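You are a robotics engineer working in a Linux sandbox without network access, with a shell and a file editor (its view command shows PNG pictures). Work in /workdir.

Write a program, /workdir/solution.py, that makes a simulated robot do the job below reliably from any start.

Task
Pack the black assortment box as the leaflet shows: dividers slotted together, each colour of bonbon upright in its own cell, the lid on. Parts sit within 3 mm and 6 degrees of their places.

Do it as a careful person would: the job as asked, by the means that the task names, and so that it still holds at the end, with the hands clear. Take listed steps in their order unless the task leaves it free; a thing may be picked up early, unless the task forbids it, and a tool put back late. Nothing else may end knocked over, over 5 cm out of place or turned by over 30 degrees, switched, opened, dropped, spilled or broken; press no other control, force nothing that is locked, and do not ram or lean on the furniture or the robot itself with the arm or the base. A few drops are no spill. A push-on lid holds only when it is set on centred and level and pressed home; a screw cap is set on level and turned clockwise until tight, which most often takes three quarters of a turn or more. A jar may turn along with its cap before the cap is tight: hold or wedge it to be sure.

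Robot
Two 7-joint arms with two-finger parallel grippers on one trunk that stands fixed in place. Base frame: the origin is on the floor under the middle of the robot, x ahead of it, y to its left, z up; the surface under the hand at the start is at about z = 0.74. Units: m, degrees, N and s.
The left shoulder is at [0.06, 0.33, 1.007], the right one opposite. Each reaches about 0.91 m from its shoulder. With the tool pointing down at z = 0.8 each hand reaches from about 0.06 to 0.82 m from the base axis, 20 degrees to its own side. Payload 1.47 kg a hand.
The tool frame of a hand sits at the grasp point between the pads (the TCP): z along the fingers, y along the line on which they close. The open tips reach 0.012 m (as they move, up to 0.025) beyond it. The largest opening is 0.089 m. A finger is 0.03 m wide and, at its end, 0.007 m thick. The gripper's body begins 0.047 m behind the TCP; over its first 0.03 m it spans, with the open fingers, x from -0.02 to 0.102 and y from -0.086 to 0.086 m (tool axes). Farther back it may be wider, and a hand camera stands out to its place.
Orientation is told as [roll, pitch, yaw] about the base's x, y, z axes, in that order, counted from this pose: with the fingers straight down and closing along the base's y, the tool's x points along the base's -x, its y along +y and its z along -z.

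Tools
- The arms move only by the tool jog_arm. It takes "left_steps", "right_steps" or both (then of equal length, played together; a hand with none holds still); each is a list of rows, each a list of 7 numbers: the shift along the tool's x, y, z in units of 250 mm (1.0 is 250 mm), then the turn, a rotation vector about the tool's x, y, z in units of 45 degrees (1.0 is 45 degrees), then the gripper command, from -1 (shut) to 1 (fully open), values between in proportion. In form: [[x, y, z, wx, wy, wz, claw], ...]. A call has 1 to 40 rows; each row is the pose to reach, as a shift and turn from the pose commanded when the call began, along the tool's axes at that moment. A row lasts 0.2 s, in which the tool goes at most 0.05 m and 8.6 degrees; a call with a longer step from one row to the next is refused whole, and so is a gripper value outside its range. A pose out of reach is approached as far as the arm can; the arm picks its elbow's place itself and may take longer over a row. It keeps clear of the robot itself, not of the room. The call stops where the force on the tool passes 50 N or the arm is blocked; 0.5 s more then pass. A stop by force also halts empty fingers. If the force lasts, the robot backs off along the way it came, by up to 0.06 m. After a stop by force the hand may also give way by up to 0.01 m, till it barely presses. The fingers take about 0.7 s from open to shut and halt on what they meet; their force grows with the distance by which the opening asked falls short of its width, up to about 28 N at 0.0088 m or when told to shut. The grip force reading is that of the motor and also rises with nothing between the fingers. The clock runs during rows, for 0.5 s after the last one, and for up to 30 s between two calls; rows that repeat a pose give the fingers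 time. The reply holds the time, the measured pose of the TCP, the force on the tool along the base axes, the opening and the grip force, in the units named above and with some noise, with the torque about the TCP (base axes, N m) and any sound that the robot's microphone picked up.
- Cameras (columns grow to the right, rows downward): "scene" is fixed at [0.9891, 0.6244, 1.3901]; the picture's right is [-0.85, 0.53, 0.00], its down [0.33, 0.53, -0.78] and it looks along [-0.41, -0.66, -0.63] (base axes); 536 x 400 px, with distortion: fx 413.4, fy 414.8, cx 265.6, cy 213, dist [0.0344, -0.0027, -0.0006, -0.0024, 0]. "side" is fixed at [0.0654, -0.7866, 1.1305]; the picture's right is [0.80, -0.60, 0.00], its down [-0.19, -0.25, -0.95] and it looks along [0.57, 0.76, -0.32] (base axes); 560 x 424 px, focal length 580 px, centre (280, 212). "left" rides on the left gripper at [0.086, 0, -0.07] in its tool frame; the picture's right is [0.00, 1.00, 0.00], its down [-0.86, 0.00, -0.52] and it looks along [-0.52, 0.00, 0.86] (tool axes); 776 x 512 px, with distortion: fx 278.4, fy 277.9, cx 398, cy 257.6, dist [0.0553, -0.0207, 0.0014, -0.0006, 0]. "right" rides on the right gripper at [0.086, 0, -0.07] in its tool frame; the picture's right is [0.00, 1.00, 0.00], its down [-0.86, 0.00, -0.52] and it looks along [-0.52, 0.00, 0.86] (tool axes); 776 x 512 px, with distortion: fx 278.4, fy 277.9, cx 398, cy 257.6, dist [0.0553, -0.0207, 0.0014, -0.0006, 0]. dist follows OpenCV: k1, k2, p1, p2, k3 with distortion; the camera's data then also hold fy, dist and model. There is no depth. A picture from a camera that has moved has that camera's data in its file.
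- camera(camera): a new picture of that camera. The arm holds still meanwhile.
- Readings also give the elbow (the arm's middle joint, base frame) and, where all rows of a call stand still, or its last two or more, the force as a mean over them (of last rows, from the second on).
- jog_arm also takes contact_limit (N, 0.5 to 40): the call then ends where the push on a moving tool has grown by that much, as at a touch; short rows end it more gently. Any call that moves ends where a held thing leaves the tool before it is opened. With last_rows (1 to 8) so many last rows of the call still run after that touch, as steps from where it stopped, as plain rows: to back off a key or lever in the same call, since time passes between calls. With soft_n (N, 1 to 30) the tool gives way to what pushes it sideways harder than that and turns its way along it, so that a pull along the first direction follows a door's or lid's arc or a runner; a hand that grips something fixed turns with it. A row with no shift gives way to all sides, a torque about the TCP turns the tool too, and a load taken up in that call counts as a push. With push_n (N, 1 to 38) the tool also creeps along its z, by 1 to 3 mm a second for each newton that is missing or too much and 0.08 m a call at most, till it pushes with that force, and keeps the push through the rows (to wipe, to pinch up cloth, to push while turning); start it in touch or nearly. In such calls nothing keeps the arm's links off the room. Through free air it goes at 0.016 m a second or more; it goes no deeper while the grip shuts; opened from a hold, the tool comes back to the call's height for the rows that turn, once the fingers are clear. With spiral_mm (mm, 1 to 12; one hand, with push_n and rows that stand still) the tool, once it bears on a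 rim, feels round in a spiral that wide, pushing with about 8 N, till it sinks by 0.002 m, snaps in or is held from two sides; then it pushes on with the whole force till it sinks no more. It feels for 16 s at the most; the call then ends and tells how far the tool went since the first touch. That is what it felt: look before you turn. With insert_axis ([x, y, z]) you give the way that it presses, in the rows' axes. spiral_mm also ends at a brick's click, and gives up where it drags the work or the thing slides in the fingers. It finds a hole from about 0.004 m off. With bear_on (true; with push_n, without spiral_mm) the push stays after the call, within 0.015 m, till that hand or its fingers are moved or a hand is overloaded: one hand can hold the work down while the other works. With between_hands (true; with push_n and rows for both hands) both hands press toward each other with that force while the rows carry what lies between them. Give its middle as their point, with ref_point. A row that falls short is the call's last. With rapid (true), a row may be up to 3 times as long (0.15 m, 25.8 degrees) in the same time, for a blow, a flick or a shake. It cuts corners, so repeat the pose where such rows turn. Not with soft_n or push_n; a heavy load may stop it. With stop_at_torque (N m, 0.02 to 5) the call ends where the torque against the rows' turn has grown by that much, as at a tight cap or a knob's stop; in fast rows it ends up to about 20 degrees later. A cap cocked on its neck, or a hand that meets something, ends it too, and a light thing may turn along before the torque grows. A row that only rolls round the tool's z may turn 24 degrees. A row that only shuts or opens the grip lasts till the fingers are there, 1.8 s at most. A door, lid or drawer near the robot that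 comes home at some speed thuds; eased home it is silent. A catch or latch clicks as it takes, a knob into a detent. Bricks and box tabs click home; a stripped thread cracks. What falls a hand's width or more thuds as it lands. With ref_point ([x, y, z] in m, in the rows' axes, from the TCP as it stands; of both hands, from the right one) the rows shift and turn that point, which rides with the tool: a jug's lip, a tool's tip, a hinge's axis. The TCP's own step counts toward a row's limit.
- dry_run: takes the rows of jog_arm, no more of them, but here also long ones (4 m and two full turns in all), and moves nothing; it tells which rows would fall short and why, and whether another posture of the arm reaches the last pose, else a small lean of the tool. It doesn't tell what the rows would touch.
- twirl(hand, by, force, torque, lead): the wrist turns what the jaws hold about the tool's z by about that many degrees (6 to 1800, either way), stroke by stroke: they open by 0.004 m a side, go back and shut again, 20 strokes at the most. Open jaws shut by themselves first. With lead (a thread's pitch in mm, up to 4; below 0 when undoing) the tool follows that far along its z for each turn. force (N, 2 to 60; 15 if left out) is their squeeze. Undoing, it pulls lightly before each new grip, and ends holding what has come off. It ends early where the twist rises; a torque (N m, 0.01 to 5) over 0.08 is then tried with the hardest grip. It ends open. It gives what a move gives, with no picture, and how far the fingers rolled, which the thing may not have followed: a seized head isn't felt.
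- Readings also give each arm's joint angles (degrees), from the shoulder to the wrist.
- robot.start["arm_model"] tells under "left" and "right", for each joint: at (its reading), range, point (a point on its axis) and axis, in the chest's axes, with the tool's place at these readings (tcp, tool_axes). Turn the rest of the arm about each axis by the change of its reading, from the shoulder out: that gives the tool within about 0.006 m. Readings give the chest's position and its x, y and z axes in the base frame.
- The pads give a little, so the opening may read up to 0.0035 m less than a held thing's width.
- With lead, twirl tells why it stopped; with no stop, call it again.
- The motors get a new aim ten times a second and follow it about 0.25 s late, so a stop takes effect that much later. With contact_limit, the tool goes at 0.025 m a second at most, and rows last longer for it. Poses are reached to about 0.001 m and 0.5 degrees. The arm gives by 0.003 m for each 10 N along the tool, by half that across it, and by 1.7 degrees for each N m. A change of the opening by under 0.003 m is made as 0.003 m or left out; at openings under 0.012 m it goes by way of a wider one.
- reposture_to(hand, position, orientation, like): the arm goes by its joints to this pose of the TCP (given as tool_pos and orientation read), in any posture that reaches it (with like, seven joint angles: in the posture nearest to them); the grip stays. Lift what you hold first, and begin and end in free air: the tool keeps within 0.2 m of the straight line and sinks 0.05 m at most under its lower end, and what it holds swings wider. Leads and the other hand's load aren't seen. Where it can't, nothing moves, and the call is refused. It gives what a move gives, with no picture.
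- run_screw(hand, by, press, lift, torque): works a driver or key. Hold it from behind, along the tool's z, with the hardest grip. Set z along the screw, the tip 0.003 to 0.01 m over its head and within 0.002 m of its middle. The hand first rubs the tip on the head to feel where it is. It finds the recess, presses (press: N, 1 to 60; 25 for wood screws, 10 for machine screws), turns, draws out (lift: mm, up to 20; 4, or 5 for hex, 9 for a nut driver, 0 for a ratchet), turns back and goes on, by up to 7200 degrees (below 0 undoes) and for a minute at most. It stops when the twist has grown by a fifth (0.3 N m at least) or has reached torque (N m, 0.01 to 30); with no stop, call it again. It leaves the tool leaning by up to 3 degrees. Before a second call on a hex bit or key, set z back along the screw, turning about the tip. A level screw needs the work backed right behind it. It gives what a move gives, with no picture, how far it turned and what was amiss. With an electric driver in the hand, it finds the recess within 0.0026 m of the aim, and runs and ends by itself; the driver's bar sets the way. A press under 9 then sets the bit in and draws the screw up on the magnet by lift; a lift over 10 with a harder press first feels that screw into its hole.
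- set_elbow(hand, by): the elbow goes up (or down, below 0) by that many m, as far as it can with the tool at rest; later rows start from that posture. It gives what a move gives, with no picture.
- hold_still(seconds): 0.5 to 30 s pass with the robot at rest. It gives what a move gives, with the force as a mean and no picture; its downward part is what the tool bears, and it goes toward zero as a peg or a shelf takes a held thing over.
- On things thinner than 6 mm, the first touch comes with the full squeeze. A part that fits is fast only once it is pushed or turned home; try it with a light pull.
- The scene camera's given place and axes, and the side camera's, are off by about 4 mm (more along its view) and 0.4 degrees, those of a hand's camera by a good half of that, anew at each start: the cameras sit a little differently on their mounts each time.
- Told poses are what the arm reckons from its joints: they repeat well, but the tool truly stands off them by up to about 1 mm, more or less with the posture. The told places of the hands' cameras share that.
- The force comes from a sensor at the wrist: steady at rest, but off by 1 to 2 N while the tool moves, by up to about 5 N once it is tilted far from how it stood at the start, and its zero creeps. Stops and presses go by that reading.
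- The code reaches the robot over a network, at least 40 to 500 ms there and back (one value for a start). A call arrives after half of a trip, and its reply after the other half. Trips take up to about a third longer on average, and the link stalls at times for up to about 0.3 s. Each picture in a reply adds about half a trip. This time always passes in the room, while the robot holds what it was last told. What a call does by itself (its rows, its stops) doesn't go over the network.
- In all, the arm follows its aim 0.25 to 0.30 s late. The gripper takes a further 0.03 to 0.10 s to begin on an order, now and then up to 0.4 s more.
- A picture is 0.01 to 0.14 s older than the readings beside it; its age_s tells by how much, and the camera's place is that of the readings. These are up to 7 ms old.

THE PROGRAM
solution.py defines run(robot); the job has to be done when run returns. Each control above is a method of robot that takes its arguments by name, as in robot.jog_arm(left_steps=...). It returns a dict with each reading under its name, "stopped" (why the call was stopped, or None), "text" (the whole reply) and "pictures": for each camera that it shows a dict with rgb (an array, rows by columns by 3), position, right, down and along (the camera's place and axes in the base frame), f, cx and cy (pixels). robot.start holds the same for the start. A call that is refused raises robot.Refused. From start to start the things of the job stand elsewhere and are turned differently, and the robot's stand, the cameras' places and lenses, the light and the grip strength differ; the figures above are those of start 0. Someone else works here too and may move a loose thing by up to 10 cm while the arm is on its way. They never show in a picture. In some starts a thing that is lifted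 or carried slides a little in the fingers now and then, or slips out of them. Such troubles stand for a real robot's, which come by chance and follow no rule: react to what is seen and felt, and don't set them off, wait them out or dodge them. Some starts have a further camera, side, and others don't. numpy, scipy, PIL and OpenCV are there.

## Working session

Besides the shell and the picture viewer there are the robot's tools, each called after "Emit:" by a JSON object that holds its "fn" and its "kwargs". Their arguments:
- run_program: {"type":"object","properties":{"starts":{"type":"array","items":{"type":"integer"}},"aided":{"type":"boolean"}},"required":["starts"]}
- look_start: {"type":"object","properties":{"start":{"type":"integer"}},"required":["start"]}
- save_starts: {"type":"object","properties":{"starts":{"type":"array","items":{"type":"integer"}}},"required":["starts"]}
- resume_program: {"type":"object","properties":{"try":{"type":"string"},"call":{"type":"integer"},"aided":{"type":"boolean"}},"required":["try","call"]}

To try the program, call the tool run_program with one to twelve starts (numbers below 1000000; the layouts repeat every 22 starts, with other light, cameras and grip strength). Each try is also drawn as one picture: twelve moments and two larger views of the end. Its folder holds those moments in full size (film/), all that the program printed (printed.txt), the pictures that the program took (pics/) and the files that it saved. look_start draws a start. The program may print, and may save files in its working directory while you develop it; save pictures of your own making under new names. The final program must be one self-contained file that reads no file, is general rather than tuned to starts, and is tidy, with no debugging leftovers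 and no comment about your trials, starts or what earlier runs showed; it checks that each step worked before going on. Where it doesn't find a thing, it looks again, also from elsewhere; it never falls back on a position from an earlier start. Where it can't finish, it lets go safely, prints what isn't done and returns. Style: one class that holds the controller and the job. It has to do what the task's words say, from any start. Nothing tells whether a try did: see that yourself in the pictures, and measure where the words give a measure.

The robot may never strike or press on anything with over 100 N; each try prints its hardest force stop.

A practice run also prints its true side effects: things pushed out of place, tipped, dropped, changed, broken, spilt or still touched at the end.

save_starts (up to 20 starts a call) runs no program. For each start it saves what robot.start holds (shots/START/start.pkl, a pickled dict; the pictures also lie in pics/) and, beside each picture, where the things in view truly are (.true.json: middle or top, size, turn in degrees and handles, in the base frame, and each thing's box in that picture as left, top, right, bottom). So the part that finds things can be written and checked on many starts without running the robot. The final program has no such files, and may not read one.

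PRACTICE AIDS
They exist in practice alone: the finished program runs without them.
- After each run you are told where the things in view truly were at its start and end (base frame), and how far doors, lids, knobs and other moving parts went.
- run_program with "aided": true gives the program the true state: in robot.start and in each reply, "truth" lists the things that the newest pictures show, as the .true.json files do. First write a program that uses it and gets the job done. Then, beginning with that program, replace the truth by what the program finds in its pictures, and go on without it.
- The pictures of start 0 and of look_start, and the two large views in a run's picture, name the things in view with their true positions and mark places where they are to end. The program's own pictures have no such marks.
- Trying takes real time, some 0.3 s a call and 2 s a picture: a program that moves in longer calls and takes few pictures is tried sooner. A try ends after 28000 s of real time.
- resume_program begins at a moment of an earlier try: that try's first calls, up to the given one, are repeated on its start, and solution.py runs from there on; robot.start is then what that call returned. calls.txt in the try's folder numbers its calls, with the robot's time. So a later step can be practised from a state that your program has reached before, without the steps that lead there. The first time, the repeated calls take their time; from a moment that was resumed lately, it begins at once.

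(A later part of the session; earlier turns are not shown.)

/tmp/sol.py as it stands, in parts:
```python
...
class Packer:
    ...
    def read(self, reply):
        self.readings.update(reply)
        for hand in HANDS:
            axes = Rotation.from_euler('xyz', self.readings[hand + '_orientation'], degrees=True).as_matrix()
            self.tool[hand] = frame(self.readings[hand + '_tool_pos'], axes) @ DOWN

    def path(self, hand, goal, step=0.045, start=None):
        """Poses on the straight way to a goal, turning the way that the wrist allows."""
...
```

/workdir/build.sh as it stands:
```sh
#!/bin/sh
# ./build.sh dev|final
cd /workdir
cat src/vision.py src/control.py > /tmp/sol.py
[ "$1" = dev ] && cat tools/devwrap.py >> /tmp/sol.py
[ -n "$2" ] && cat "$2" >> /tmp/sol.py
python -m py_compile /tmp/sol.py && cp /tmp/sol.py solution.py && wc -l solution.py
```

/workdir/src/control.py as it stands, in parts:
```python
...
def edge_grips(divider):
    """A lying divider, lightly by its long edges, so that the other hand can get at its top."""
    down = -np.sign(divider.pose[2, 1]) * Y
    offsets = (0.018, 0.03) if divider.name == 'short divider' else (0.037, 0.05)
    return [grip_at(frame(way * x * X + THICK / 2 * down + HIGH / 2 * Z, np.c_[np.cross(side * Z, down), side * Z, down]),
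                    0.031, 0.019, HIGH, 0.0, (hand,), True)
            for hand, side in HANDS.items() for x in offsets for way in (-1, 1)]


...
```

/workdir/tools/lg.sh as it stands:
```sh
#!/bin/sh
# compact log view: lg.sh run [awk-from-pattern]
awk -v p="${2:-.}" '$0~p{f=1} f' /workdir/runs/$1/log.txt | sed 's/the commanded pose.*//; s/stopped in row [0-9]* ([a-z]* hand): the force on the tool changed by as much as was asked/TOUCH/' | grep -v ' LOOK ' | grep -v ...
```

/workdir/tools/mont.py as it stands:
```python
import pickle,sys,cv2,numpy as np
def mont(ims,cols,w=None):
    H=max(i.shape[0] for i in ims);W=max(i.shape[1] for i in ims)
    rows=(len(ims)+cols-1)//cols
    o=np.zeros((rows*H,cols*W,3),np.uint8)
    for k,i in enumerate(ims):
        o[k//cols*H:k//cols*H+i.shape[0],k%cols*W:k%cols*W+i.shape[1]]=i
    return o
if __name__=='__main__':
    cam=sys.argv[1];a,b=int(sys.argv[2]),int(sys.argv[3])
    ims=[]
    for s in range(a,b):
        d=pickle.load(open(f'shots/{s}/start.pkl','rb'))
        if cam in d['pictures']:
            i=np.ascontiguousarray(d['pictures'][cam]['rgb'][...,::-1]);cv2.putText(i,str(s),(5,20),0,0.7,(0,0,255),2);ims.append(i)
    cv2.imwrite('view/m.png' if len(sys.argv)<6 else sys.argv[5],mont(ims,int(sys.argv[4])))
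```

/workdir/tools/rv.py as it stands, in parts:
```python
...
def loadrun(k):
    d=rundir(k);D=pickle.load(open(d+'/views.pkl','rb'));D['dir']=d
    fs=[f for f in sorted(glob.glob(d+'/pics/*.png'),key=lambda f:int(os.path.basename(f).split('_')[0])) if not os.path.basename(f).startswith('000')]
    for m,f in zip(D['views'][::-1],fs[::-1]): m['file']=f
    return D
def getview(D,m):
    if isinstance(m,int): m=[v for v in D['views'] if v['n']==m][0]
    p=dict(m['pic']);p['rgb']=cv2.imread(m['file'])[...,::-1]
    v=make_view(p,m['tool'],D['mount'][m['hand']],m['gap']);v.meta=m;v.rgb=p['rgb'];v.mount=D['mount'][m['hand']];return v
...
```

```bash
cd /workdir; tools/lg.sh 025_start16 'PLAN' 190 | head -40; cat > /tmp/t1.py <<'E'
import sys; sys.path.insert(0,'/workdir/tools')
exec(open('/workdir/tools/rv.py').read())
D=loadrun('025_start16')
ms=[m for m in D['views'] if 'take' in m['who']]
cv2.imwrite('/tmp/a.png',np.concatenate([getview(D,m).rgb for m in (ms[0],ms[1])])[...,::-1])
E
python /tmp/t1.py
```

```text
   PLAN long divider [590 105 747] lean 90 left yaw -98 tilt -8 cost 4.65 crowd 4.87 room 0.200 twist 96 spare 0.154
16 t254 go_on/take/travel l [609.4 162.8 813.6] e[0.3 0.3 0.3]0.1 F[0.3 0.1 0.1] g31.4/0.1 q[39 -28 77]
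   FIT confirm long divider [590.2 104.0 748.5] y82.0 l89.8 d[0.3 -1.4 2.0][-0.2 0.0 -0.5] 0.75/54 TRUE [602 104 746] y-98 t90
18 t258 go_on/take l [609.3 156.8 774.6] e[0.8 1.2 4.4]0.1 F[0.1 -0.1 0.1] g31.4/0.1 q[38 -26 75] TOUCH; 
   FIT study long divider [590.3 104.0 748.5] y82.0 l89.4 d[0.1 -0.0 -0.0][-0.4 -0.0 0.1] 0.60/87 TRUE [602 104 746] y-98 t90
20 t259 go_on/take/let_go/set_gap l [608.8 155.7 774.8] e[-0.5 -1.1 0.2]0.0 F[0.4 0.0 0.1] g31.4/0.1 q[38 -26 75]
21 t260 go_on/take/let_go l [609.3 163.1 819.3] e[-0.7 -0.0 0.1]0.0 F[0.0 -0.2 0.2] g31.4/0.1 q[38 -28 77]
   !! take failed long divider
   PLAN long divider [590 104 749] lean 90 left yaw -98 tilt -8 cost 7.01 crowd 7.16 room 0.220 twist 106 spare 0.134
22 t262 go_on/take/travel l [595.7 62.9 829.2] e[-0.0 -0.7 0.5]0.2 F[0.4 0.0 0.5] g31.4/0.1 q[45 -26 89]
   FIT confirm long divider [590.9 105.7 745.6] y82.4 l90.2 d[0.6 1.6 -3.0][0.2 0.4 5.6] 0.77/49 TRUE [602 104 746] y-98 t90
24 t265 go_on/take l [595.9 56.0 785.9] e[0.5 0.1 9.3]0.2 F[0.5 -0.1 1.3] g31.4/0.0 q[48 -26 93] TOUCH; 
   FIT study long divider [590.9 105.7 745.4] y82.3 l89.8 d[0.1 -0.0 -0.2][-0.4 -0.1 0.2] 0.76/91 TRUE [602 104 746] y-98 t90
26 t266 go_on/take/let_go/set_gap l [595.9 56.0 785.8] e[0.0 0.0 -0.1]0.0 F[0.6 -0.2 1.2] g31.4/0.7 q[48 -26 93]
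27 t267 go_on/take/let_go l [595.8 57.7 830.5] e[-0.6 -0.1 -0.4]0.1 F[0.2 0.1 0.2] g31.4/0.1 q[48 -28 95]
   !! take failed long divider
   PLAN long divider [591 106 745] lean 90 left yaw -98 tilt -2 cost 5.58 crowd 5.80 room 0.200 twist 99 spare 0.150
28 t269 go_on/take/travel l [608.8 157.1 817.3] e[-0.1 0.5 -0.0]0.3 F[0.2 0.1 0.0] g31.4/0.1 q[41 -28 84]
   FIT confirm long divider [590.8 105.2 745.1] y82.2 l90.0 d[-0.1 -0.5 -0.4][0.0 -0.1 -0.1] 0.81/58 TRUE [602 104 746] y-98 t90
30 t272 go_on/take l [608.6 154.6 775.4] e[-0.1 0.3 3.5]0.4 F[0.0 0.1 0.9] g31.4/0.5 q[40 -26 83] TOUCH; 
   FIT study long divider [591.0 105.5 745.4] y82.3 l89.4 d[0.1 0.3 0.3][-0.7 0.1 0.4] 0.71/102 TRUE [602 105 746] y-98 t90
32 t273 go_on/take/let_go/set_gap l [608.7 154.6 775.4] e[0.1 0.0 0.0]0.1 F[0.3 -0.1 0.4] g31.4/0.0 q[40 -26 83]
33 t276 go_on/take/let_go l [608.3 156.2 819.4] e[-0.6 -0.3 -1.0]0.1 F[0.2 0.0 0.0] g31.4/0.1 q[41 -28 85]
   !! take failed long divider
   PLAN long divider [591 106 745] lean 90 left yaw -98 tilt -2 cost 6.58 crowd 6.80 room 0.200 twist 99 spare 0.150
34 t276 go_on/take/travel l [608.8 156.7 816.8] e[-0.1 0.1 -0.5]0.5 F[0.3 0.1 0.2] g31.4/0.1 q[41 -28 85]
   FIT confirm long divider [590.8 104.9 744.5] y82.3 l89.9 d[-0.1 -0.8 -0.9][-0.1 0.0 -0.2] 0.79/57 TRUE [602 105 746] y-98 t90
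36 t279 go_on/take l [608.2 154.5 776.0] e[-0.3 0.4 4.7]0.4 F[-0.1 0.2 0.9] g31.4/0.5 q[40 -26 83] TOUCH; 
   FIT study long divider [590.6 105.0 744.8] y82.2 l89.7 d[-0.2 0.2 0.3][-0.2 -0.1 -0.0] 0.76/110 TRUE [602 105 746] y-98 t90
38 t281 go_on/take/let_go/set_gap l [608.2 154.3 776.8] e[0.0 -0.2 0.8]0.1 F[0.2 0.1 0.2] g31.4/0.0 q[40 -26 83]
39 t282 go_on/take/let_go l [608.5 156.5 821.6] e[-0.1 0.1 0.6]0.1 F[0.2 0.2 0.1] g31.4/0.1 q[41 -28 85]
   !! take failed long divider
   PLAN long divider [612 102 745] lean 90 left yaw 82 tilt 2 cost 6.06 crowd 6.28 room 0.200 twist -81 spare 0.150
40 t289 go_on/take/travel l [608.6 155.6 816.7] e[-0.2 -0.5 0.1]0.5 F[0.0 0.1 0.1] g31.4/0.0 q[13 4 -81]
   FIT confirm long divider [612.3 104.0 745.2] y82.2 l90.0 d[-0.1 2.0 0.3][0.0 -0.0 0.9] 0.78/50 TRUE [602 105 746] y-98 t90
42 t292 go_on/take l [608.5 156.3 775.6] e[0.1 -0.4 4.5]0.4 F[0.0 0.3 1.0] g31.4/0.8 q[13 5 -82] TOUCH; 
   FIT study long divider [612.3 103.9 744.8] y82.2 l90.0 d[-0.0 -0.1 -0.4][-0.1 0.0 -0.3] 0.80/96 TRUE [602 105 746] y-98 t90
44 t293 go_on/take/let_go/set_gap l [608.4 156.3 775.6] e[-0.1 0.0 0.0]0.0 F[0.1 0.3 0.5] g31.4/0.2 q[13 5 -82]
45 t294 go_on/take/let_go l [608.4 158.9 820.1] e[-0.4 0.2 -0.4]0.0 F[-0.1 0.0 0.0] g31.4/0.0 q[12 5 -82]
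   !! take failed long divider
```

View /tmp/a.png

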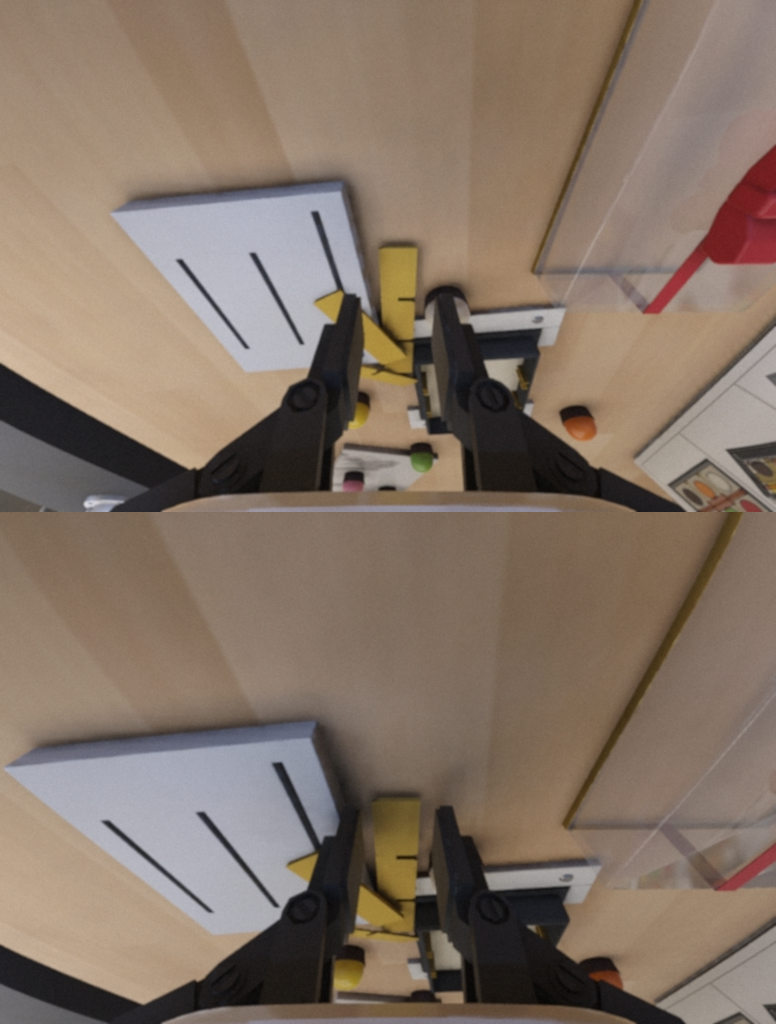

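```bash
cd /workdir; sed -i 's/0.031, 0.019, HIGH, 0.0, (hand,), True)/0.028, 0.019, HIGH, 0.0, (hand,), True)/' src/control.py; ./build.sh dev
```

```text
1405 solution.py
```

Emit:
{"fn": "run_program", "kwargs": {"starts": [3,21,13,20,15,17], "aided": true}}

```text
start 3: the program ran to its end; ended at 384 s after 180 calls; force stops 0; side effects: none; picture: runs/026_start3/film.png
truly, at the start (base frame, m): long divider middle [0.588, 0.276, 0.755], turned -103.0 degrees; short divider middle [0.51, 0.293, 0.755], turned -103.0 degrees; short divider middle [0.549, 0.285, 0.755], turned -103.0 degrees; lemon bonbon middle [0.783, -0.102, 0.753], turned 72.0 degrees; espresso bonbon middle [0.584, -0.09, 0.761], turned 138.0 degrees; cherry bonbon middle [0.672, -0.054, 0.753], turned -100.0 degrees; apricot bonbon middle [0.499, -0.317, 0.753], turned 23.0 degrees; coconut bonbon middle [0.561, -0.218, 0.757], turned -105.0 degrees; lime bonbon middle [0.428, 0.004, 0.753], turned 35.0 degrees; clear gift lid middle [0.804, 0.277, 0.766], turned -112.0 degrees; rose bonbon middle [0.602, -0.158, 0.761], turned -90.0 degrees; divider holder middle [0.549, 0.285, 0.746], turned -103.0 degrees; marble slab middle [0.633, -0.185, 0.744], turned -90.0 degrees; blueberry bonbon middle [0.664, -0.212, 0.761], turned -90.0 degrees; assortment box middle [0.653, 0.06, 0.751], turned -90.0 degrees
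truly, at the end (base frame, m): long divider middle [0.654, 0.059, 0.757], turned 90.0 degrees; short divider middle [0.654, 0.037, 0.757], turned -180.0 degrees; short divider middle [0.654, 0.079, 0.757], turned 180.0 degrees; lemon bonbon middle [0.675, 0.017, 0.759], turned 107.0 degrees; espresso bonbon middle [0.633, 0.016, 0.759], turned 134.0 degrees; cherry bonbon middle [0.675, 0.1, 0.759], turned -39.0 degrees; apricot bonbon middle [0.634, 0.059, 0.759], turned 20.0 degrees; coconut bonbon middle [0.633, 0.103, 0.759], turned 145.0 degrees; lime bonbon middle [0.675, 0.059, 0.759], turned -84.0 degrees; clear gift lid middle [0.655, 0.06, 0.772], turned -90.0 degrees; divider holder middle [0.549, 0.285, 0.746], turned -103.0 degrees; rose bonbon middle [0.602, -0.158, 0.761], turned -90.0 degrees; blueberry bonbon middle [0.664, -0.212, 0.761], turned -90.0 degrees; marble slab middle [0.633, -0.185, 0.744], turned -90.0 degrees

start 21: the program ran to its end; ended at 366 s after 191 calls; force stops 0; side effects: none; picture: runs/026_start21/film.png
truly, at the start (base frame, m): long divider middle [0.585, 0.163, 0.755], turned -64.0 degrees; short divider middle [0.513, 0.127, 0.755], turned -64.0 degrees; short divider middle [0.549, 0.145, 0.755], turned -64.0 degrees; lemon bonbon middle [0.798, -0.366, 0.753], turned 33.0 degrees; espresso bonbon middle [0.69, -0.164, 0.757], turned 113.0 degrees; cherry bonbon middle [0.737, -0.382, 0.753], turned -131.0 degrees; apricot bonbon middle [0.44, -0.159, 0.753], turned -164.0 degrees; coconut bonbon middle [0.503, -0.308, 0.753], turned -156.0 degrees; lime bonbon middle [0.497, -0.092, 0.753], turned 48.0 degrees; clear gift lid middle [0.823, 0.305, 0.766], turned 128.0 degrees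; divider holder middle [0.549, 0.145, 0.746], turned -64.0 degrees; rose bonbon middle [0.602, -0.258, 0.761], turned -90.0 degrees; assortment box middle [0.653, -0.04, 0.751], turned -90.0 degrees; marble slab middle [0.633, -0.285, 0.744], turned -90.0 degrees; blueberry bonbon middle [0.664, -0.312, 0.761], turned -90.0 degrees
truly, at the end (base frame, m): long divider middle [0.654, -0.041, 0.757], turned -90.0 degrees; short divider middle [0.654, -0.02, 0.757], turned 0.0 degrees; short divider middle [0.654, -0.062, 0.757], turned -180.0 degrees; lemon bonbon middle [0.675, -0.084, 0.759], turned 60.0 degrees; espresso bonbon middle [0.633, -0.083, 0.759], turned 48.0 degrees; cherry bonbon middle [0.675, 0.0, 0.759], turned -74.0 degrees; apricot bonbon middle [0.633, -0.041, 0.759], turned -157.0 degrees; coconut bonbon middle [0.633, 0.001, 0.759], turned 146.0 degrees; lime bonbon middle [0.673, -0.041, 0.759], turned -166.0 degrees; clear gift lid middle [0.655, -0.041, 0.772], turned 90.0 degrees; rose bonbon middle [0.602, -0.258, 0.761], turned -90.0 degrees; marble slab middle [0.633, -0.285, 0.744], turned -90.0 degrees; blueberry bonbon middle [0.664, -0.312, 0.761], turned -90.0 degrees; divider holder middle [0.549, 0.145, 0.746], turned -64.0 degrees

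start 13: the program ran to its end; ended at 365 s after 181 calls; force stops 0; side effects: none; picture: runs/026_start13/film.png
truly, at the start (base frame, m): long divider middle [0.651, 0.268, 0.755], turned -71.0 degrees; short divider middle [0.575, 0.242, 0.755], turned -71.0 degrees; short divider middle [0.613, 0.255, 0.755], turned -71.0 degrees; lemon bonbon middle [0.702, 0.123, 0.753], turned 107.0 degrees; espresso bonbon middle [0.465, 0.092, 0.753], turned 144.0 degrees; cherry bonbon middle [0.382, -0.331, 0.753], turned -137.0 degrees; apricot bonbon middle [0.572, -0.302, 0.761], turned 76.0 degrees; coconut bonbon middle [0.458, 0.007, 0.753], turned -92.0 degrees; lime bonbon middle [0.717, -0.075, 0.753], turned -135.0 degrees; clear gift lid middle [0.819, 0.223, 0.766], turned 89.0 degrees; rose bonbon middle [0.582, -0.218, 0.761], turned -97.0 degrees; marble slab middle [0.61, -0.249, 0.744], turned -97.0 degrees; blueberry bonbon middle [0.637, -0.279, 0.761], turned -97.0 degrees; assortment box middle [0.603, 0.01, 0.751], turned -90.0 degrees; divider holder middle [0.613, 0.255, 0.746], turned -71.0 degrees
truly, at the end (base frame, m): long divider middle [0.604, 0.01, 0.757], turned -90.0 degrees; short divider middle [0.604, -0.011, 0.757], turned 0.0 degrees; short divider middle [0.604, 0.031, 0.757], turned 0.0 degrees; lemon bonbon middle [0.626, -0.033, 0.759], turned 85.0 degrees; espresso bonbon middle [0.583, -0.032, 0.759], turned 134.0 degrees; cherry bonbon middle [0.625, 0.052, 0.759], turned 159.0 degrees; apricot bonbon middle [0.582, 0.01, 0.759], turned 25.0 degrees; coconut bonbon middle [0.584, 0.052, 0.759], turned -33.0 degrees; lime bonbon middle [0.625, 0.009, 0.759], turned -135.0 degrees; clear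 gift lid middle [0.605, 0.009, 0.772], turned 90.0 degrees; blueberry bonbon middle [0.637, -0.279, 0.761], turned -97.0 degrees; rose bonbon middle [0.582, -0.218, 0.761], turned -97.0 degrees; divider holder middle [0.613, 0.255, 0.746], turned -71.0 degrees; marble slab middle [0.61, -0.249, 0.744], turned -97.0 degrees

start 20: the program ran to its end; ended at 341 s after 171 calls; force stops 0; side effects: none; picture: runs/026_start20/film.png
truly, at the start (base frame, m): long divider middle [0.611, 0.249, 0.755], turned -75.0 degrees; short divider middle [0.533, 0.228, 0.755], turned -75.0 degrees; short divider middle [0.572, 0.238, 0.755], turned -75.0 degrees; lemon bonbon middle [0.386, -0.067, 0.753], turned 70.0 degrees; espresso bonbon middle [0.507, 0.071, 0.753], turned -145.0 degrees; cherry bonbon middle [0.412, 0.012, 0.753], turned -96.0 degrees; apricot bonbon middle [0.466, -0.236, 0.753], turned 167.0 degrees; coconut bonbon middle [0.656, -0.39, 0.753], turned 145.0 degrees; lime bonbon middle [0.679, -0.208, 0.753], turned -166.0 degrees; clear gift lid middle [0.757, 0.143, 0.766], turned -100.0 degrees; rose bonbon middle [0.552, -0.208, 0.761], turned -90.0 degrees; blueberry bonbon middle [0.614, -0.262, 0.761], turned -90.0 degrees; marble slab middle [0.583, -0.235, 0.744], turned -90.0 degrees; leaflet middle [0.83, -0.191, 0.873], turned -94.0 degrees; assortment box middle [0.603, 0.01, 0.751], turned -90.0 degrees; divider holder middle [0.572, 0.238, 0.746], turned -75.0 degrees
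truly, at the end (base frame, m): long divider middle [0.604, 0.009, 0.757], turned -90.0 degrees; short divider middle [0.604, -0.012, 0.757], turned 0.0 degrees; short divider middle [0.604, 0.03, 0.757], turned 0.0 degrees; lemon bonbon middle [0.625, -0.034, 0.759], turned 73.0 degrees; espresso bonbon middle [0.583, -0.033, 0.759], turned -58.0 degrees; cherry bonbon middle [0.626, 0.05, 0.759], turned -87.0 degrees; apricot bonbon middle [0.583, 0.008, 0.759], turned -39.0 degrees; coconut bonbon middle [0.583, 0.051, 0.759], turned 143.0 degrees; lime bonbon middle [0.625, 0.009, 0.759], turned -170.0 degrees; clear gift lid middle [0.604, 0.008, 0.772], turned -90.0 degrees; divider holder middle [0.572, 0.238, 0.746], turned -76.0 degrees; rose bonbon middle [0.552, -0.208, 0.761], turned -90.0 degrees; blueberry bonbon middle [0.614, -0.262, 0.761], turned -90.0 degrees; marble slab middle [0.583, -0.235, 0.744], turned -90.0 degrees

start 15: the program ran to its end; ended at 389 s after 199 calls; force stops 0; side effects: none; picture: runs/026_start15/film.png
truly, at the start (base frame, m): long divider middle [0.685, 0.196, 0.755], turned -97.0 degrees; short divider middle [0.606, 0.206, 0.755], turned -97.0 degrees; short divider middle [0.645, 0.201, 0.755], turned -97.0 degrees; lemon bonbon middle [0.545, -0.326, 0.753], turned -24.0 degrees; espresso bonbon middle [0.534, -0.038, 0.753], turned 66.0 degrees; cherry bonbon middle [0.639, -0.184, 0.761], turned 98.0 degrees; apricot bonbon middle [0.537, 0.088, 0.753], turned -147.0 degrees; coconut bonbon middle [0.743, -0.147, 0.753], turned 119.0 degrees; lime bonbon middle [0.738, -0.242, 0.753], turned -64.0 degrees; clear gift lid middle [0.863, 0.163, 0.766], turned -101.0 degrees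; divider holder middle [0.645, 0.201, 0.746], turned -97.0 degrees; rose bonbon middle [0.602, -0.258, 0.761], turned -90.0 degrees; marble slab middle [0.633, -0.285, 0.744], turned -90.0 degrees; blueberry bonbon middle [0.664, -0.312, 0.761], turned -90.0 degrees; assortment box middle [0.653, -0.04, 0.751], turned -90.0 degrees
truly, at the end (base frame, m): long divider middle [0.654, -0.041, 0.757], turned -90.0 degrees; short divider middle [0.655, -0.02, 0.757], turned 0.0 degrees; short divider middle [0.654, -0.062, 0.757], turned 0.0 degrees; lemon bonbon middle [0.676, -0.083, 0.759], turned -88.0 degrees; espresso bonbon middle [0.633, -0.083, 0.759], turned -139.0 degrees; cherry bonbon middle [0.677, 0.001, 0.759], turned -169.0 degrees; apricot bonbon middle [0.634, -0.042, 0.759], turned 8.0 degrees; coconut bonbon middle [0.634, 0.002, 0.759], turned 100.0 degrees; lime bonbon middle [0.676, -0.041, 0.759], turned 84.0 degrees; clear gift lid middle [0.655, -0.042, 0.772], turned -90.0 degrees; rose bonbon middle [0.602, -0.258, 0.761], turned -90.0 degrees; marble slab middle [0.633, -0.285, 0.744], turned -90.0 degrees; blueberry bonbon middle [0.664, -0.312, 0.761], turned -90.0 degrees; divider holder middle [0.645, 0.201, 0.746], turned -97.0 degrees

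start 17: the program ran to its end; ended at 339 s after 187 calls; force stops 0; side effects: none; picture: runs/026_start17/film.png
truly, at the start (base frame, m): long divider middle [0.678, 0.231, 0.755], turned -111.0 degrees; short divider middle [0.603, 0.259, 0.755], turned -111.0 degrees; short divider middle [0.641, 0.245, 0.755], turned -111.0 degrees; lemon bonbon middle [0.49, -0.171, 0.753], turned 57.0 degrees; espresso bonbon middle [0.733, -0.066, 0.753], turned -43.0 degrees; cherry bonbon middle [0.592, -0.306, 0.761], turned 110.0 degrees; apricot bonbon middle [0.491, 0.014, 0.753], turned -74.0 degrees; coconut bonbon middle [0.438, -0.354, 0.753], turned 87.0 degrees; lime bonbon middle [0.745, -0.247, 0.753], turned -49.0 degrees; clear gift lid middle [0.878, 0.231, 0.766], turned 90.0 degrees; rose bonbon middle [0.602, -0.174, 0.761], turned -91.0 degrees; marble slab middle [0.633, -0.202, 0.744], turned -91.0 degrees; blueberry bonbon middle [0.663, -0.229, 0.761], turned -91.0 degrees; divider holder middle [0.641, 0.245, 0.746], turned -111.0 degrees; assortment box middle [0.653, 0.06, 0.751], turned -90.0 degrees
truly, at the end (base frame, m): long divider middle [0.654, 0.058, 0.757], turned 90.0 degrees; short divider middle [0.654, 0.08, 0.757], turned 180.0 degrees; short divider middle [0.654, 0.038, 0.757], turned -180.0 degrees; lemon bonbon middle [0.676, 0.017, 0.759], turned 56.0 degrees; espresso bonbon middle [0.633, 0.017, 0.759], turned -74.0 degrees; cherry bonbon middle [0.675, 0.1, 0.759], turned 82.0 degrees; apricot bonbon middle [0.633, 0.059, 0.759], turned -160.0 degrees; coconut bonbon middle [0.633, 0.101, 0.759], turned -169.0 degrees; lime bonbon middle [0.676, 0.058, 0.759], turned -23.0 degrees;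 clear gift lid middle [0.654, 0.059, 0.772], turned 90.0 degrees; divider holder middle [0.64, 0.245, 0.746], turned -110.0 degrees; rose bonbon middle [0.602, -0.174, 0.761], turned -91.0 degrees; blueberry bonbon middle [0.663, -0.229, 0.761], turned -91.0 degrees; marble slab middle [0.633, -0.202, 0.744], turned -91.0 degrees
```

```bash
cd /workdir; cp -r src /tmp/src_v2; for s in 3 21 13 20 15 17; do echo "--- $s"; grep -E '!!|is_seated' runs/026_start$s/log.txt | cut -c1-150; cat runs/026_start$s/printed.txt; done
```

```text
--- 3
24 t54 slide_home/is_seated/look_down/travel l [622.5 124.1 850.2] e[-0.1 0.3 0.1]0.4 F[-0.1 -0.2 0.1] g14.0/0.1 q[-10 30 -73]
25 LOOK slide_home/is_seated/look_down l
   FIT is_seated long divider [653.5 57.0 745.1] y-90.0 l0.1 d[-0.0 -0.3 -0.9][-0.0 -0.1 0.1] 0.93/63 TRUE [654 59 757] y90 t0
38 t84 slide_home/is_seated/look_down/travel l [589.5 48.8 849.7] e[0.7 -0.4 -0.4]0.2 F[0.1 -0.3 -0.1] g14.0/0.1 q[25 5 42]
39 LOOK slide_home/is_seated/look_down l
   FIT is_seated short divider [654.5 78.9 744.6] y-0.2 l0.1 d[-0.0 -0.3 -0.9][-0.0 -0.1 -0.0] 1.00/68 TRUE [654 79 757] y180 t0
52 t113 slide_home/is_seated/look_down/travel l [588.4 8.0 849.3] e[-0.4 0.9 -0.8]0.3 F[0.0 -0.1 -0.2] g14.0/0.1 q[31 3 45]
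53 LOOK slide_home/is_seated/look_down l
   FIT is_seated short divider [654.8 36.8 745.1] y0.1 l0.6 d[0.2 -0.6 -0.2][0.0 0.6 0.1] 1.00/68 TRUE [655 37 757] y180 t0
83 !! REPOSTURE left [23.6, -32.8, -39.0, 137.9, -21.2, 70.0, -2.9] None
   !! take failed coconut
120 !! REPOSTURE left [23.5, -32.9, -38.7, 137.9, -21.3, 70.0, -2.8] None
148 !! REPOSTURE right [23.7, -32.6, -38.8, 137.8, -21.4, 70.0, -2.8] None
   !! CELL none espresso
   !! nudge
178 t379 slide_home/is_seated/look_down/travel l [558.7 58.1 850.0] e[-0.2 0.4 -0.1]0.3 F[-0.4 0.0 -0.2] g64.5/0.0 q[51 -22 32]
179 LOOK slide_home/is_seated/look_down l
   FIT is_seated lid [655.4 59.0 745.5] y89.9 l0.1 d[1.6 1.4 -0.5][-0.0 0.1 0.2] 1.00/68 TRUE [655 60 772] y-90 t0
--- 21
23 t46 slide_home/is_seated/look_down/travel l [590.5 14.2 850.2] e[-0.3 -0.1 0.1]0.3 F[0.3 -0.1 0.0] g14.0/0.0 q[25 4 -38]
24 LOOK slide_home/is_seated/look_down l
   FIT is_seated long divider [654.6 -43.3 745.6] y89.8 l0.1 d[-0.1 -0.1 -0.7][-0.0 0.1 0.0] 0.94/64 TRUE [654 -41 757] y-90 t0
38 t73 slide_home/is_seated/look_down/travel l [589.5 9.3 850.2] e[-0.0 0.5 0.1]0.2 F[0.1 -0.3 0.1] g14.0/0.2 q[46 -15 36]
39 LOOK slide_home/is_seated/look_down l
   FIT is_seated short divider [655.2 -21.5 746.1] y179.5 l0.4 d[0.2 0.1 -0.1][-0.0 -0.4 -0.2] 1.00/68 TRUE [654 -20 757] y0 t0
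63 t121 slide_home/is_seated/look_down/travel r [588.9 -33.9 850.1] e[-0.6 -0.5 -0.0]0.5 F[-0.5 0.1 -0.1] g14.0/0.1 q[73 -47 15]
64 LOOK slide_home/is_seated/look_down r
   FIT is_seated short divider [654.6 -63.5 745.1] y-0.1 l0.3 d[-0.1 -0.1 -0.7][-0.0 -0.3 0.0] 1.00/68 TRUE [654 -62 757] y-180 t0
   !! take failed lime
   !! search lime
   !! nudge
   !! take failed espresso
   !! take failed lid
188 t360 slide_home/is_seated/look_down/travel l [560.8 -42.6 850.6] e[0.8 0.4 0.5]0.3 F[0.4 -0.2 0.2] g64.8/0.0 q[65 -30 33]
189 LOOK slide_home/is_seated/look_down l
   FIT is_seated lid [655.4 -43.1 746.2] y89.8 l0.2 d[0.4 0.0 0.2][-0.0 -0.2 0.1] 1.00/68 TRUE [655 -41 772] y90 t0
--- 13
23 t46 slide_home/is_seated/look_down/travel l [573.2 75.3 849.7] e[-0.8 0.7 -0.4]0.3 F[-0.1 -0.1 -0.1] g14.0/0.0 q[7 17 -75]
24 LOOK slide_home/is_seated/look_down l
   FIT is_seated long divider [604.2 9.4 745.6] y89.9 l0.2 d[-0.7 -0.0 -0.8][0.0 0.2 -0.0] 0.93/63 TRUE [603 9 757] y-90 t0
   !! take failed short divider
43 t80 slide_home/is_seated/look_down/travel l [540.3 1.0 849.7] e[0.2 0.3 -0.4]0.4 F[-0.2 -0.1 -0.1] g14.0/0.1 q[44 -8 44]
44 LOOK slide_home/is_seated/look_down l
   FIT is_seated short divider [604.6 30.4 746.4] y179.7 l0.4 d[-0.1 0.1 -0.7][0.0 0.4 -0.2] 1.00/68 TRUE [604 31 757] y0 t0
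58 t108 slide_home/is_seated/look_down/travel l [540.2 20.1 849.9] e[0.3 0.9 -0.2]0.5 F[-0.2 -0.4 0.1] g14.0/0.1 q[45 -10 42]
59 LOOK slide_home/is_seated/look_down l
   FIT is_seated short divider [604.6 -11.1 746.3] y179.8 l0.1 d[0.0 -0.0 -0.7][0.0 0.1 -0.1] 1.00/68 TRUE [604 -11 757] y0 t0
   !! nudge
143 t279 drop_in/carry/travel r [503.5 51.3 841.4] e[-79.5 82.5 25.2]60.2 F[-0.4 0.2 -0.5] g23.9/0.0 q[36 5 -48] !! stopped in row 11 (right hand): th
   !! start_afresh espresso right
   !! search espresso
179 t360 slide_home/is_seated/look_down/travel l [509.3 9.9 850.0] e[-0.2 0.4 -0.1]0.2 F[-0.3 0.0 -0.2] g64.5/0.0 q[32 6 54]
180 LOOK slide_home/is_seated/look_down l
   FIT is_seated lid [605.1 8.7 747.2] y89.8 l0.2 d[0.7 -0.7 1.2][-0.1 0.2 -0.1] 1.00/68 TRUE [605 9 772] y90 t0
--- 20
3 !! REPOSTURE right [36.8, -5.7, -26.7, 120.4, -3.1, 64.7, 11.5] None
24 t49 slide_home/is_seated/look_down/travel l [573.5 74.8 850.4] e[-0.2 0.2 0.3]0.3 F[-0.8 0.2 0.0] g13.9/0.1 q[12 11 -77]
25 LOOK slide_home/is_seated/look_down l
   FIT is_seated long divider [604.0 8.3 746.1] y90.0 l0.1 d[-0.1 -0.1 -0.6][-0.0 0.1 -0.0] 0.90/61 TRUE [604 9 757] y-90 t0
39 t76 slide_home/is_seated/look_down/travel l [538.7 -0.2 850.4] e[-0.5 0.1 0.3]0.0 F[-0.6 0.1 -0.1] g13.9/0.1 q[49 -13 43]
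40 LOOK slide_home/is_seated/look_down l
   FIT is_seated short divider [605.2 29.3 745.9] y-179.9 l0.5 d[0.1 -0.2 -0.6][0.0 -0.5 0.0] 1.00/68 TRUE [604 29 757] y0 t0
53 t103 slide_home/is_seated/look_down/travel l [539.7 17.5 850.4] e[0.0 0.0 0.3]0.1 F[0.1 0.0 -0.4] g13.9/0.0 q[49 -15 41]
54 LOOK slide_home/is_seated/look_down l
   FIT is_seated short divider [604.9 -13.2 745.8] y-180.0 l0.4 d[0.1 -0.4 -0.6][-0.0 -0.4 -0.1] 1.00/68 TRUE [604 -13 757] y0 t1
   !! nudge
   !! nudge
169 t337 slide_home/is_seated/look_down/travel l [509.3 8.9 850.3] e[-0.5 0.6 0.2]0.7 F[-0.6 -0.3 -0.3] g64.3/0.0 q[74 -38 34]
170 LOOK slide_home/is_seated/look_down l
   FIT is_seated lid [604.7 7.9 746.1] y90.5 l0.1 d[-0.1 -0.5 0.1][-0.1 -0.0 0.3] 1.00/68 TRUE [604 8 772] y-90 t0
--- 15
23 t41 slide_home/is_seated/look_down/travel l [589.5 15.8 849.9] e[-0.8 -0.1 -0.2]0.4 F[0.1 0.3 -0.4] g14.0/0.0 q[28 2 -40]
24 LOOK slide_home/is_seated/look_down l
   FIT is_seated long divider [653.3 -40.1 744.6] y89.9 l0.1 d[-0.4 0.5 -0.6][0.0 -0.1 -0.1] 0.94/64 TRUE [653 -40 757] y-90 t0
37 t64 slide_home/is_seated/look_down/travel l [588.5 10.8 850.3] e[-0.2 0.3 0.2]0.3 F[0.2 -0.1 0.3] g14.0/0.0 q[51 -20 33]
38 LOOK slide_home/is_seated/look_down l
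   FIT is_seated short divider [654.8 -19.2 744.8] y-180.0 l0.9 d[0.2 0.3 -0.4][0.0 -0.9 -0.1] 1.00/68 TRUE [655 -19 757] y0 t0
52 t94 slide_home/is_seated/look_down/park/rest l [378.2 459.6 977.9] e[-1.8 -0.4 -2.1]0.1 F[0.1 0.2 -0.1] g14.0/0.0 q[17 -34 -6]
53 t98 slide_home/is_seated/look_down/travel l [597.4 0.9 849.9] e[-0.1 0.1 -0.2]0.3 F[0.4 0.1 -0.1] g14.0/0.1 q[42 -12 -5]
54 LOOK slide_home/is_seated/look_down l
   FIT is_seated short divider [654.6 -62.3 745.1] y179.7 l0.6 d[0.3 0.0 -0.4][-0.0 -0.6 -0.4] 1.00/68 TRUE [654 -62 757] y0 t0
   !! nudge
   !! nudge
115 !! REPOSTURE right [23.5, -32.8, -38.7, 138.0, -21.4, 70.0, -2.8] None
   !! nudge
   !! nudge
   !! nudge
   !! nudge
   !! nudge
196 t381 slide_home/is_seated/look_down/travel l [559.2 -40.4 850.3] e[-0.1 0.4 0.2]0.3 F[0.7 0.3 0.4] g64.8/0.2 q[84 -55 17]
197 LOOK slide_home/is_seated/look_down l
   FIT is_seated lid [655.2 -41.7 745.5] y90.2 l0.2 d[0.9 -1.0 -0.5][-0.2 -0.1 0.1] 1.00/68 TRUE [655 -42 772] y-90 t0
199 !! REPOSTURE left [23.6, -32.6, -38.9, 137.6, -20.8, 70.2, -3.4] None
--- 17
23 t44 slide_home/is_seated/look_down/travel l [623.1 125.8 850.0] e[-0.7 0.3 -0.1]0.2 F[-0.4 0.4 -0.3] g14.0/0.0 q[-6 25 -76]
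24 LOOK slide_home/is_seated/look_down l
   FIT is_seated long divider [654.0 60.4 745.5] y-90.0 l0.0 d[-0.0 0.1 -0.5][-0.0 -0.0 0.0] 0.93/63 TRUE [654 59 757] y90 t0
37 t70 slide_home/is_seated/look_down/travel l [588.5 50.9 850.3] e[-0.2 0.2 0.2]0.2 F[-0.2 0.6 -0.8] g14.0/0.1 q[31 -1 39]
38 LOOK slide_home/is_seated/look_down l
   FIT is_seated short divider [654.4 80.0 745.9] y-0.3 l0.5 d[-0.2 -0.3 -0.5][0.0 -0.5 -0.3] 0.96/65 TRUE [654 80 757] y180 t0
51 t94 slide_home/is_seated/look_down/travel l [588.9 8.9 849.8] e[-0.4 0.4 -0.3]0.1 F[0.2 0.6 -0.7] g14.0/0.2 q[34 -1 42]
52 LOOK slide_home/is_seated/look_down l
   FIT is_seated short divider [654.7 38.1 746.0] y0.1 l0.8 d[-0.2 -0.1 -0.1][-0.0 -0.8 0.1] 1.00/68 TRUE [654 38 757] y-180 t0
   !! nudge
140 t249 take/close_on/settle l [731.2 -68.8 774.5] e[-3.3 8.8 1.7]78.0 F[0.1 0.3 -0.4] g43.6/0.1 q[41 -23 83] !! left hand out of reach, approached a
141 t250 take/close_on/settle l [730.1 -68.0 773.6] e[-4.4 9.6 0.8]77.1 F[0.1 0.6 -0.5] g43.6/0.0 q[41 -23 84] !! left hand out of reach, approached a
142 t251 take/close_on/settle l [729.3 -67.6 773.8] e[-5.2 10.0 1.0]76.3 F[0.4 0.6 -0.5] g43.6/0.1 q[41 -24 85] !! left hand out of reach, approached 
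143 t252 take/close_on/settle l [728.2 -67.1 773.4] e[-6.3 10.5 0.6]75.4 F[0.3 0.2 -0.2] g43.6/0.1 q[42 -24 86] !! left hand out of reach, approached 
   !! take failed espresso
151 t272 take/close_on/settle r [732.0 -69.1 774.0] e[-4.1 -4.1 0.0]80.8 F[0.2 0.0 0.3] g43.6/0.1 q[33 -42 90] !! right hand out of reach, approached 
152 t273 take/close_on/settle r [730.4 -68.8 774.1] e[-5.7 -3.8 0.1]79.5 F[-0.2 0.1 0.0] g43.6/0.0 q[33 -41 91] !! right hand out of reach, approached
153 t274 take/close_on/settle r [729.8 -70.4 773.6] e[-6.3 -5.4 -0.4]77.6 F[-0.3 -0.1 0.1] g43.6/0.1 q[32 -41 93] !! right hand out of reach, approach
154 t275 take/close_on/settle r [728.8 -70.1 774.5] e[-7.3 -5.1 0.5]76.7 F[-0.2 0.1 0.2] g43.6/0.1 q[32 -41 94] !! right hand out of reach, approached
156 t277 take/let_go r [724.5 -63.9 807.3] e[-1.3 -3.8 -11.0]0.4 F[-0.2 -0.2 0.0] g43.6/0.1 q[32 -37 95] !! right hand out of reach, approached as far
   !! take failed espresso
185 t335 slide_home/is_seated/look_down/travel l [560.0 58.8 850.2] e[0.5 -0.0 0.1]0.2 F[0.2 0.6 0.1] g64.1/0.0 q[60 -32 27]
186 LOOK slide_home/is_seated/look_down l
   FIT is_seated lid [654.7 59.2 746.4] y89.9 l0.2 d[0.2 0.4 0.4][-0.0 0.2 -0.2] 1.00/68 TRUE [654 59 772] y90 t0
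```

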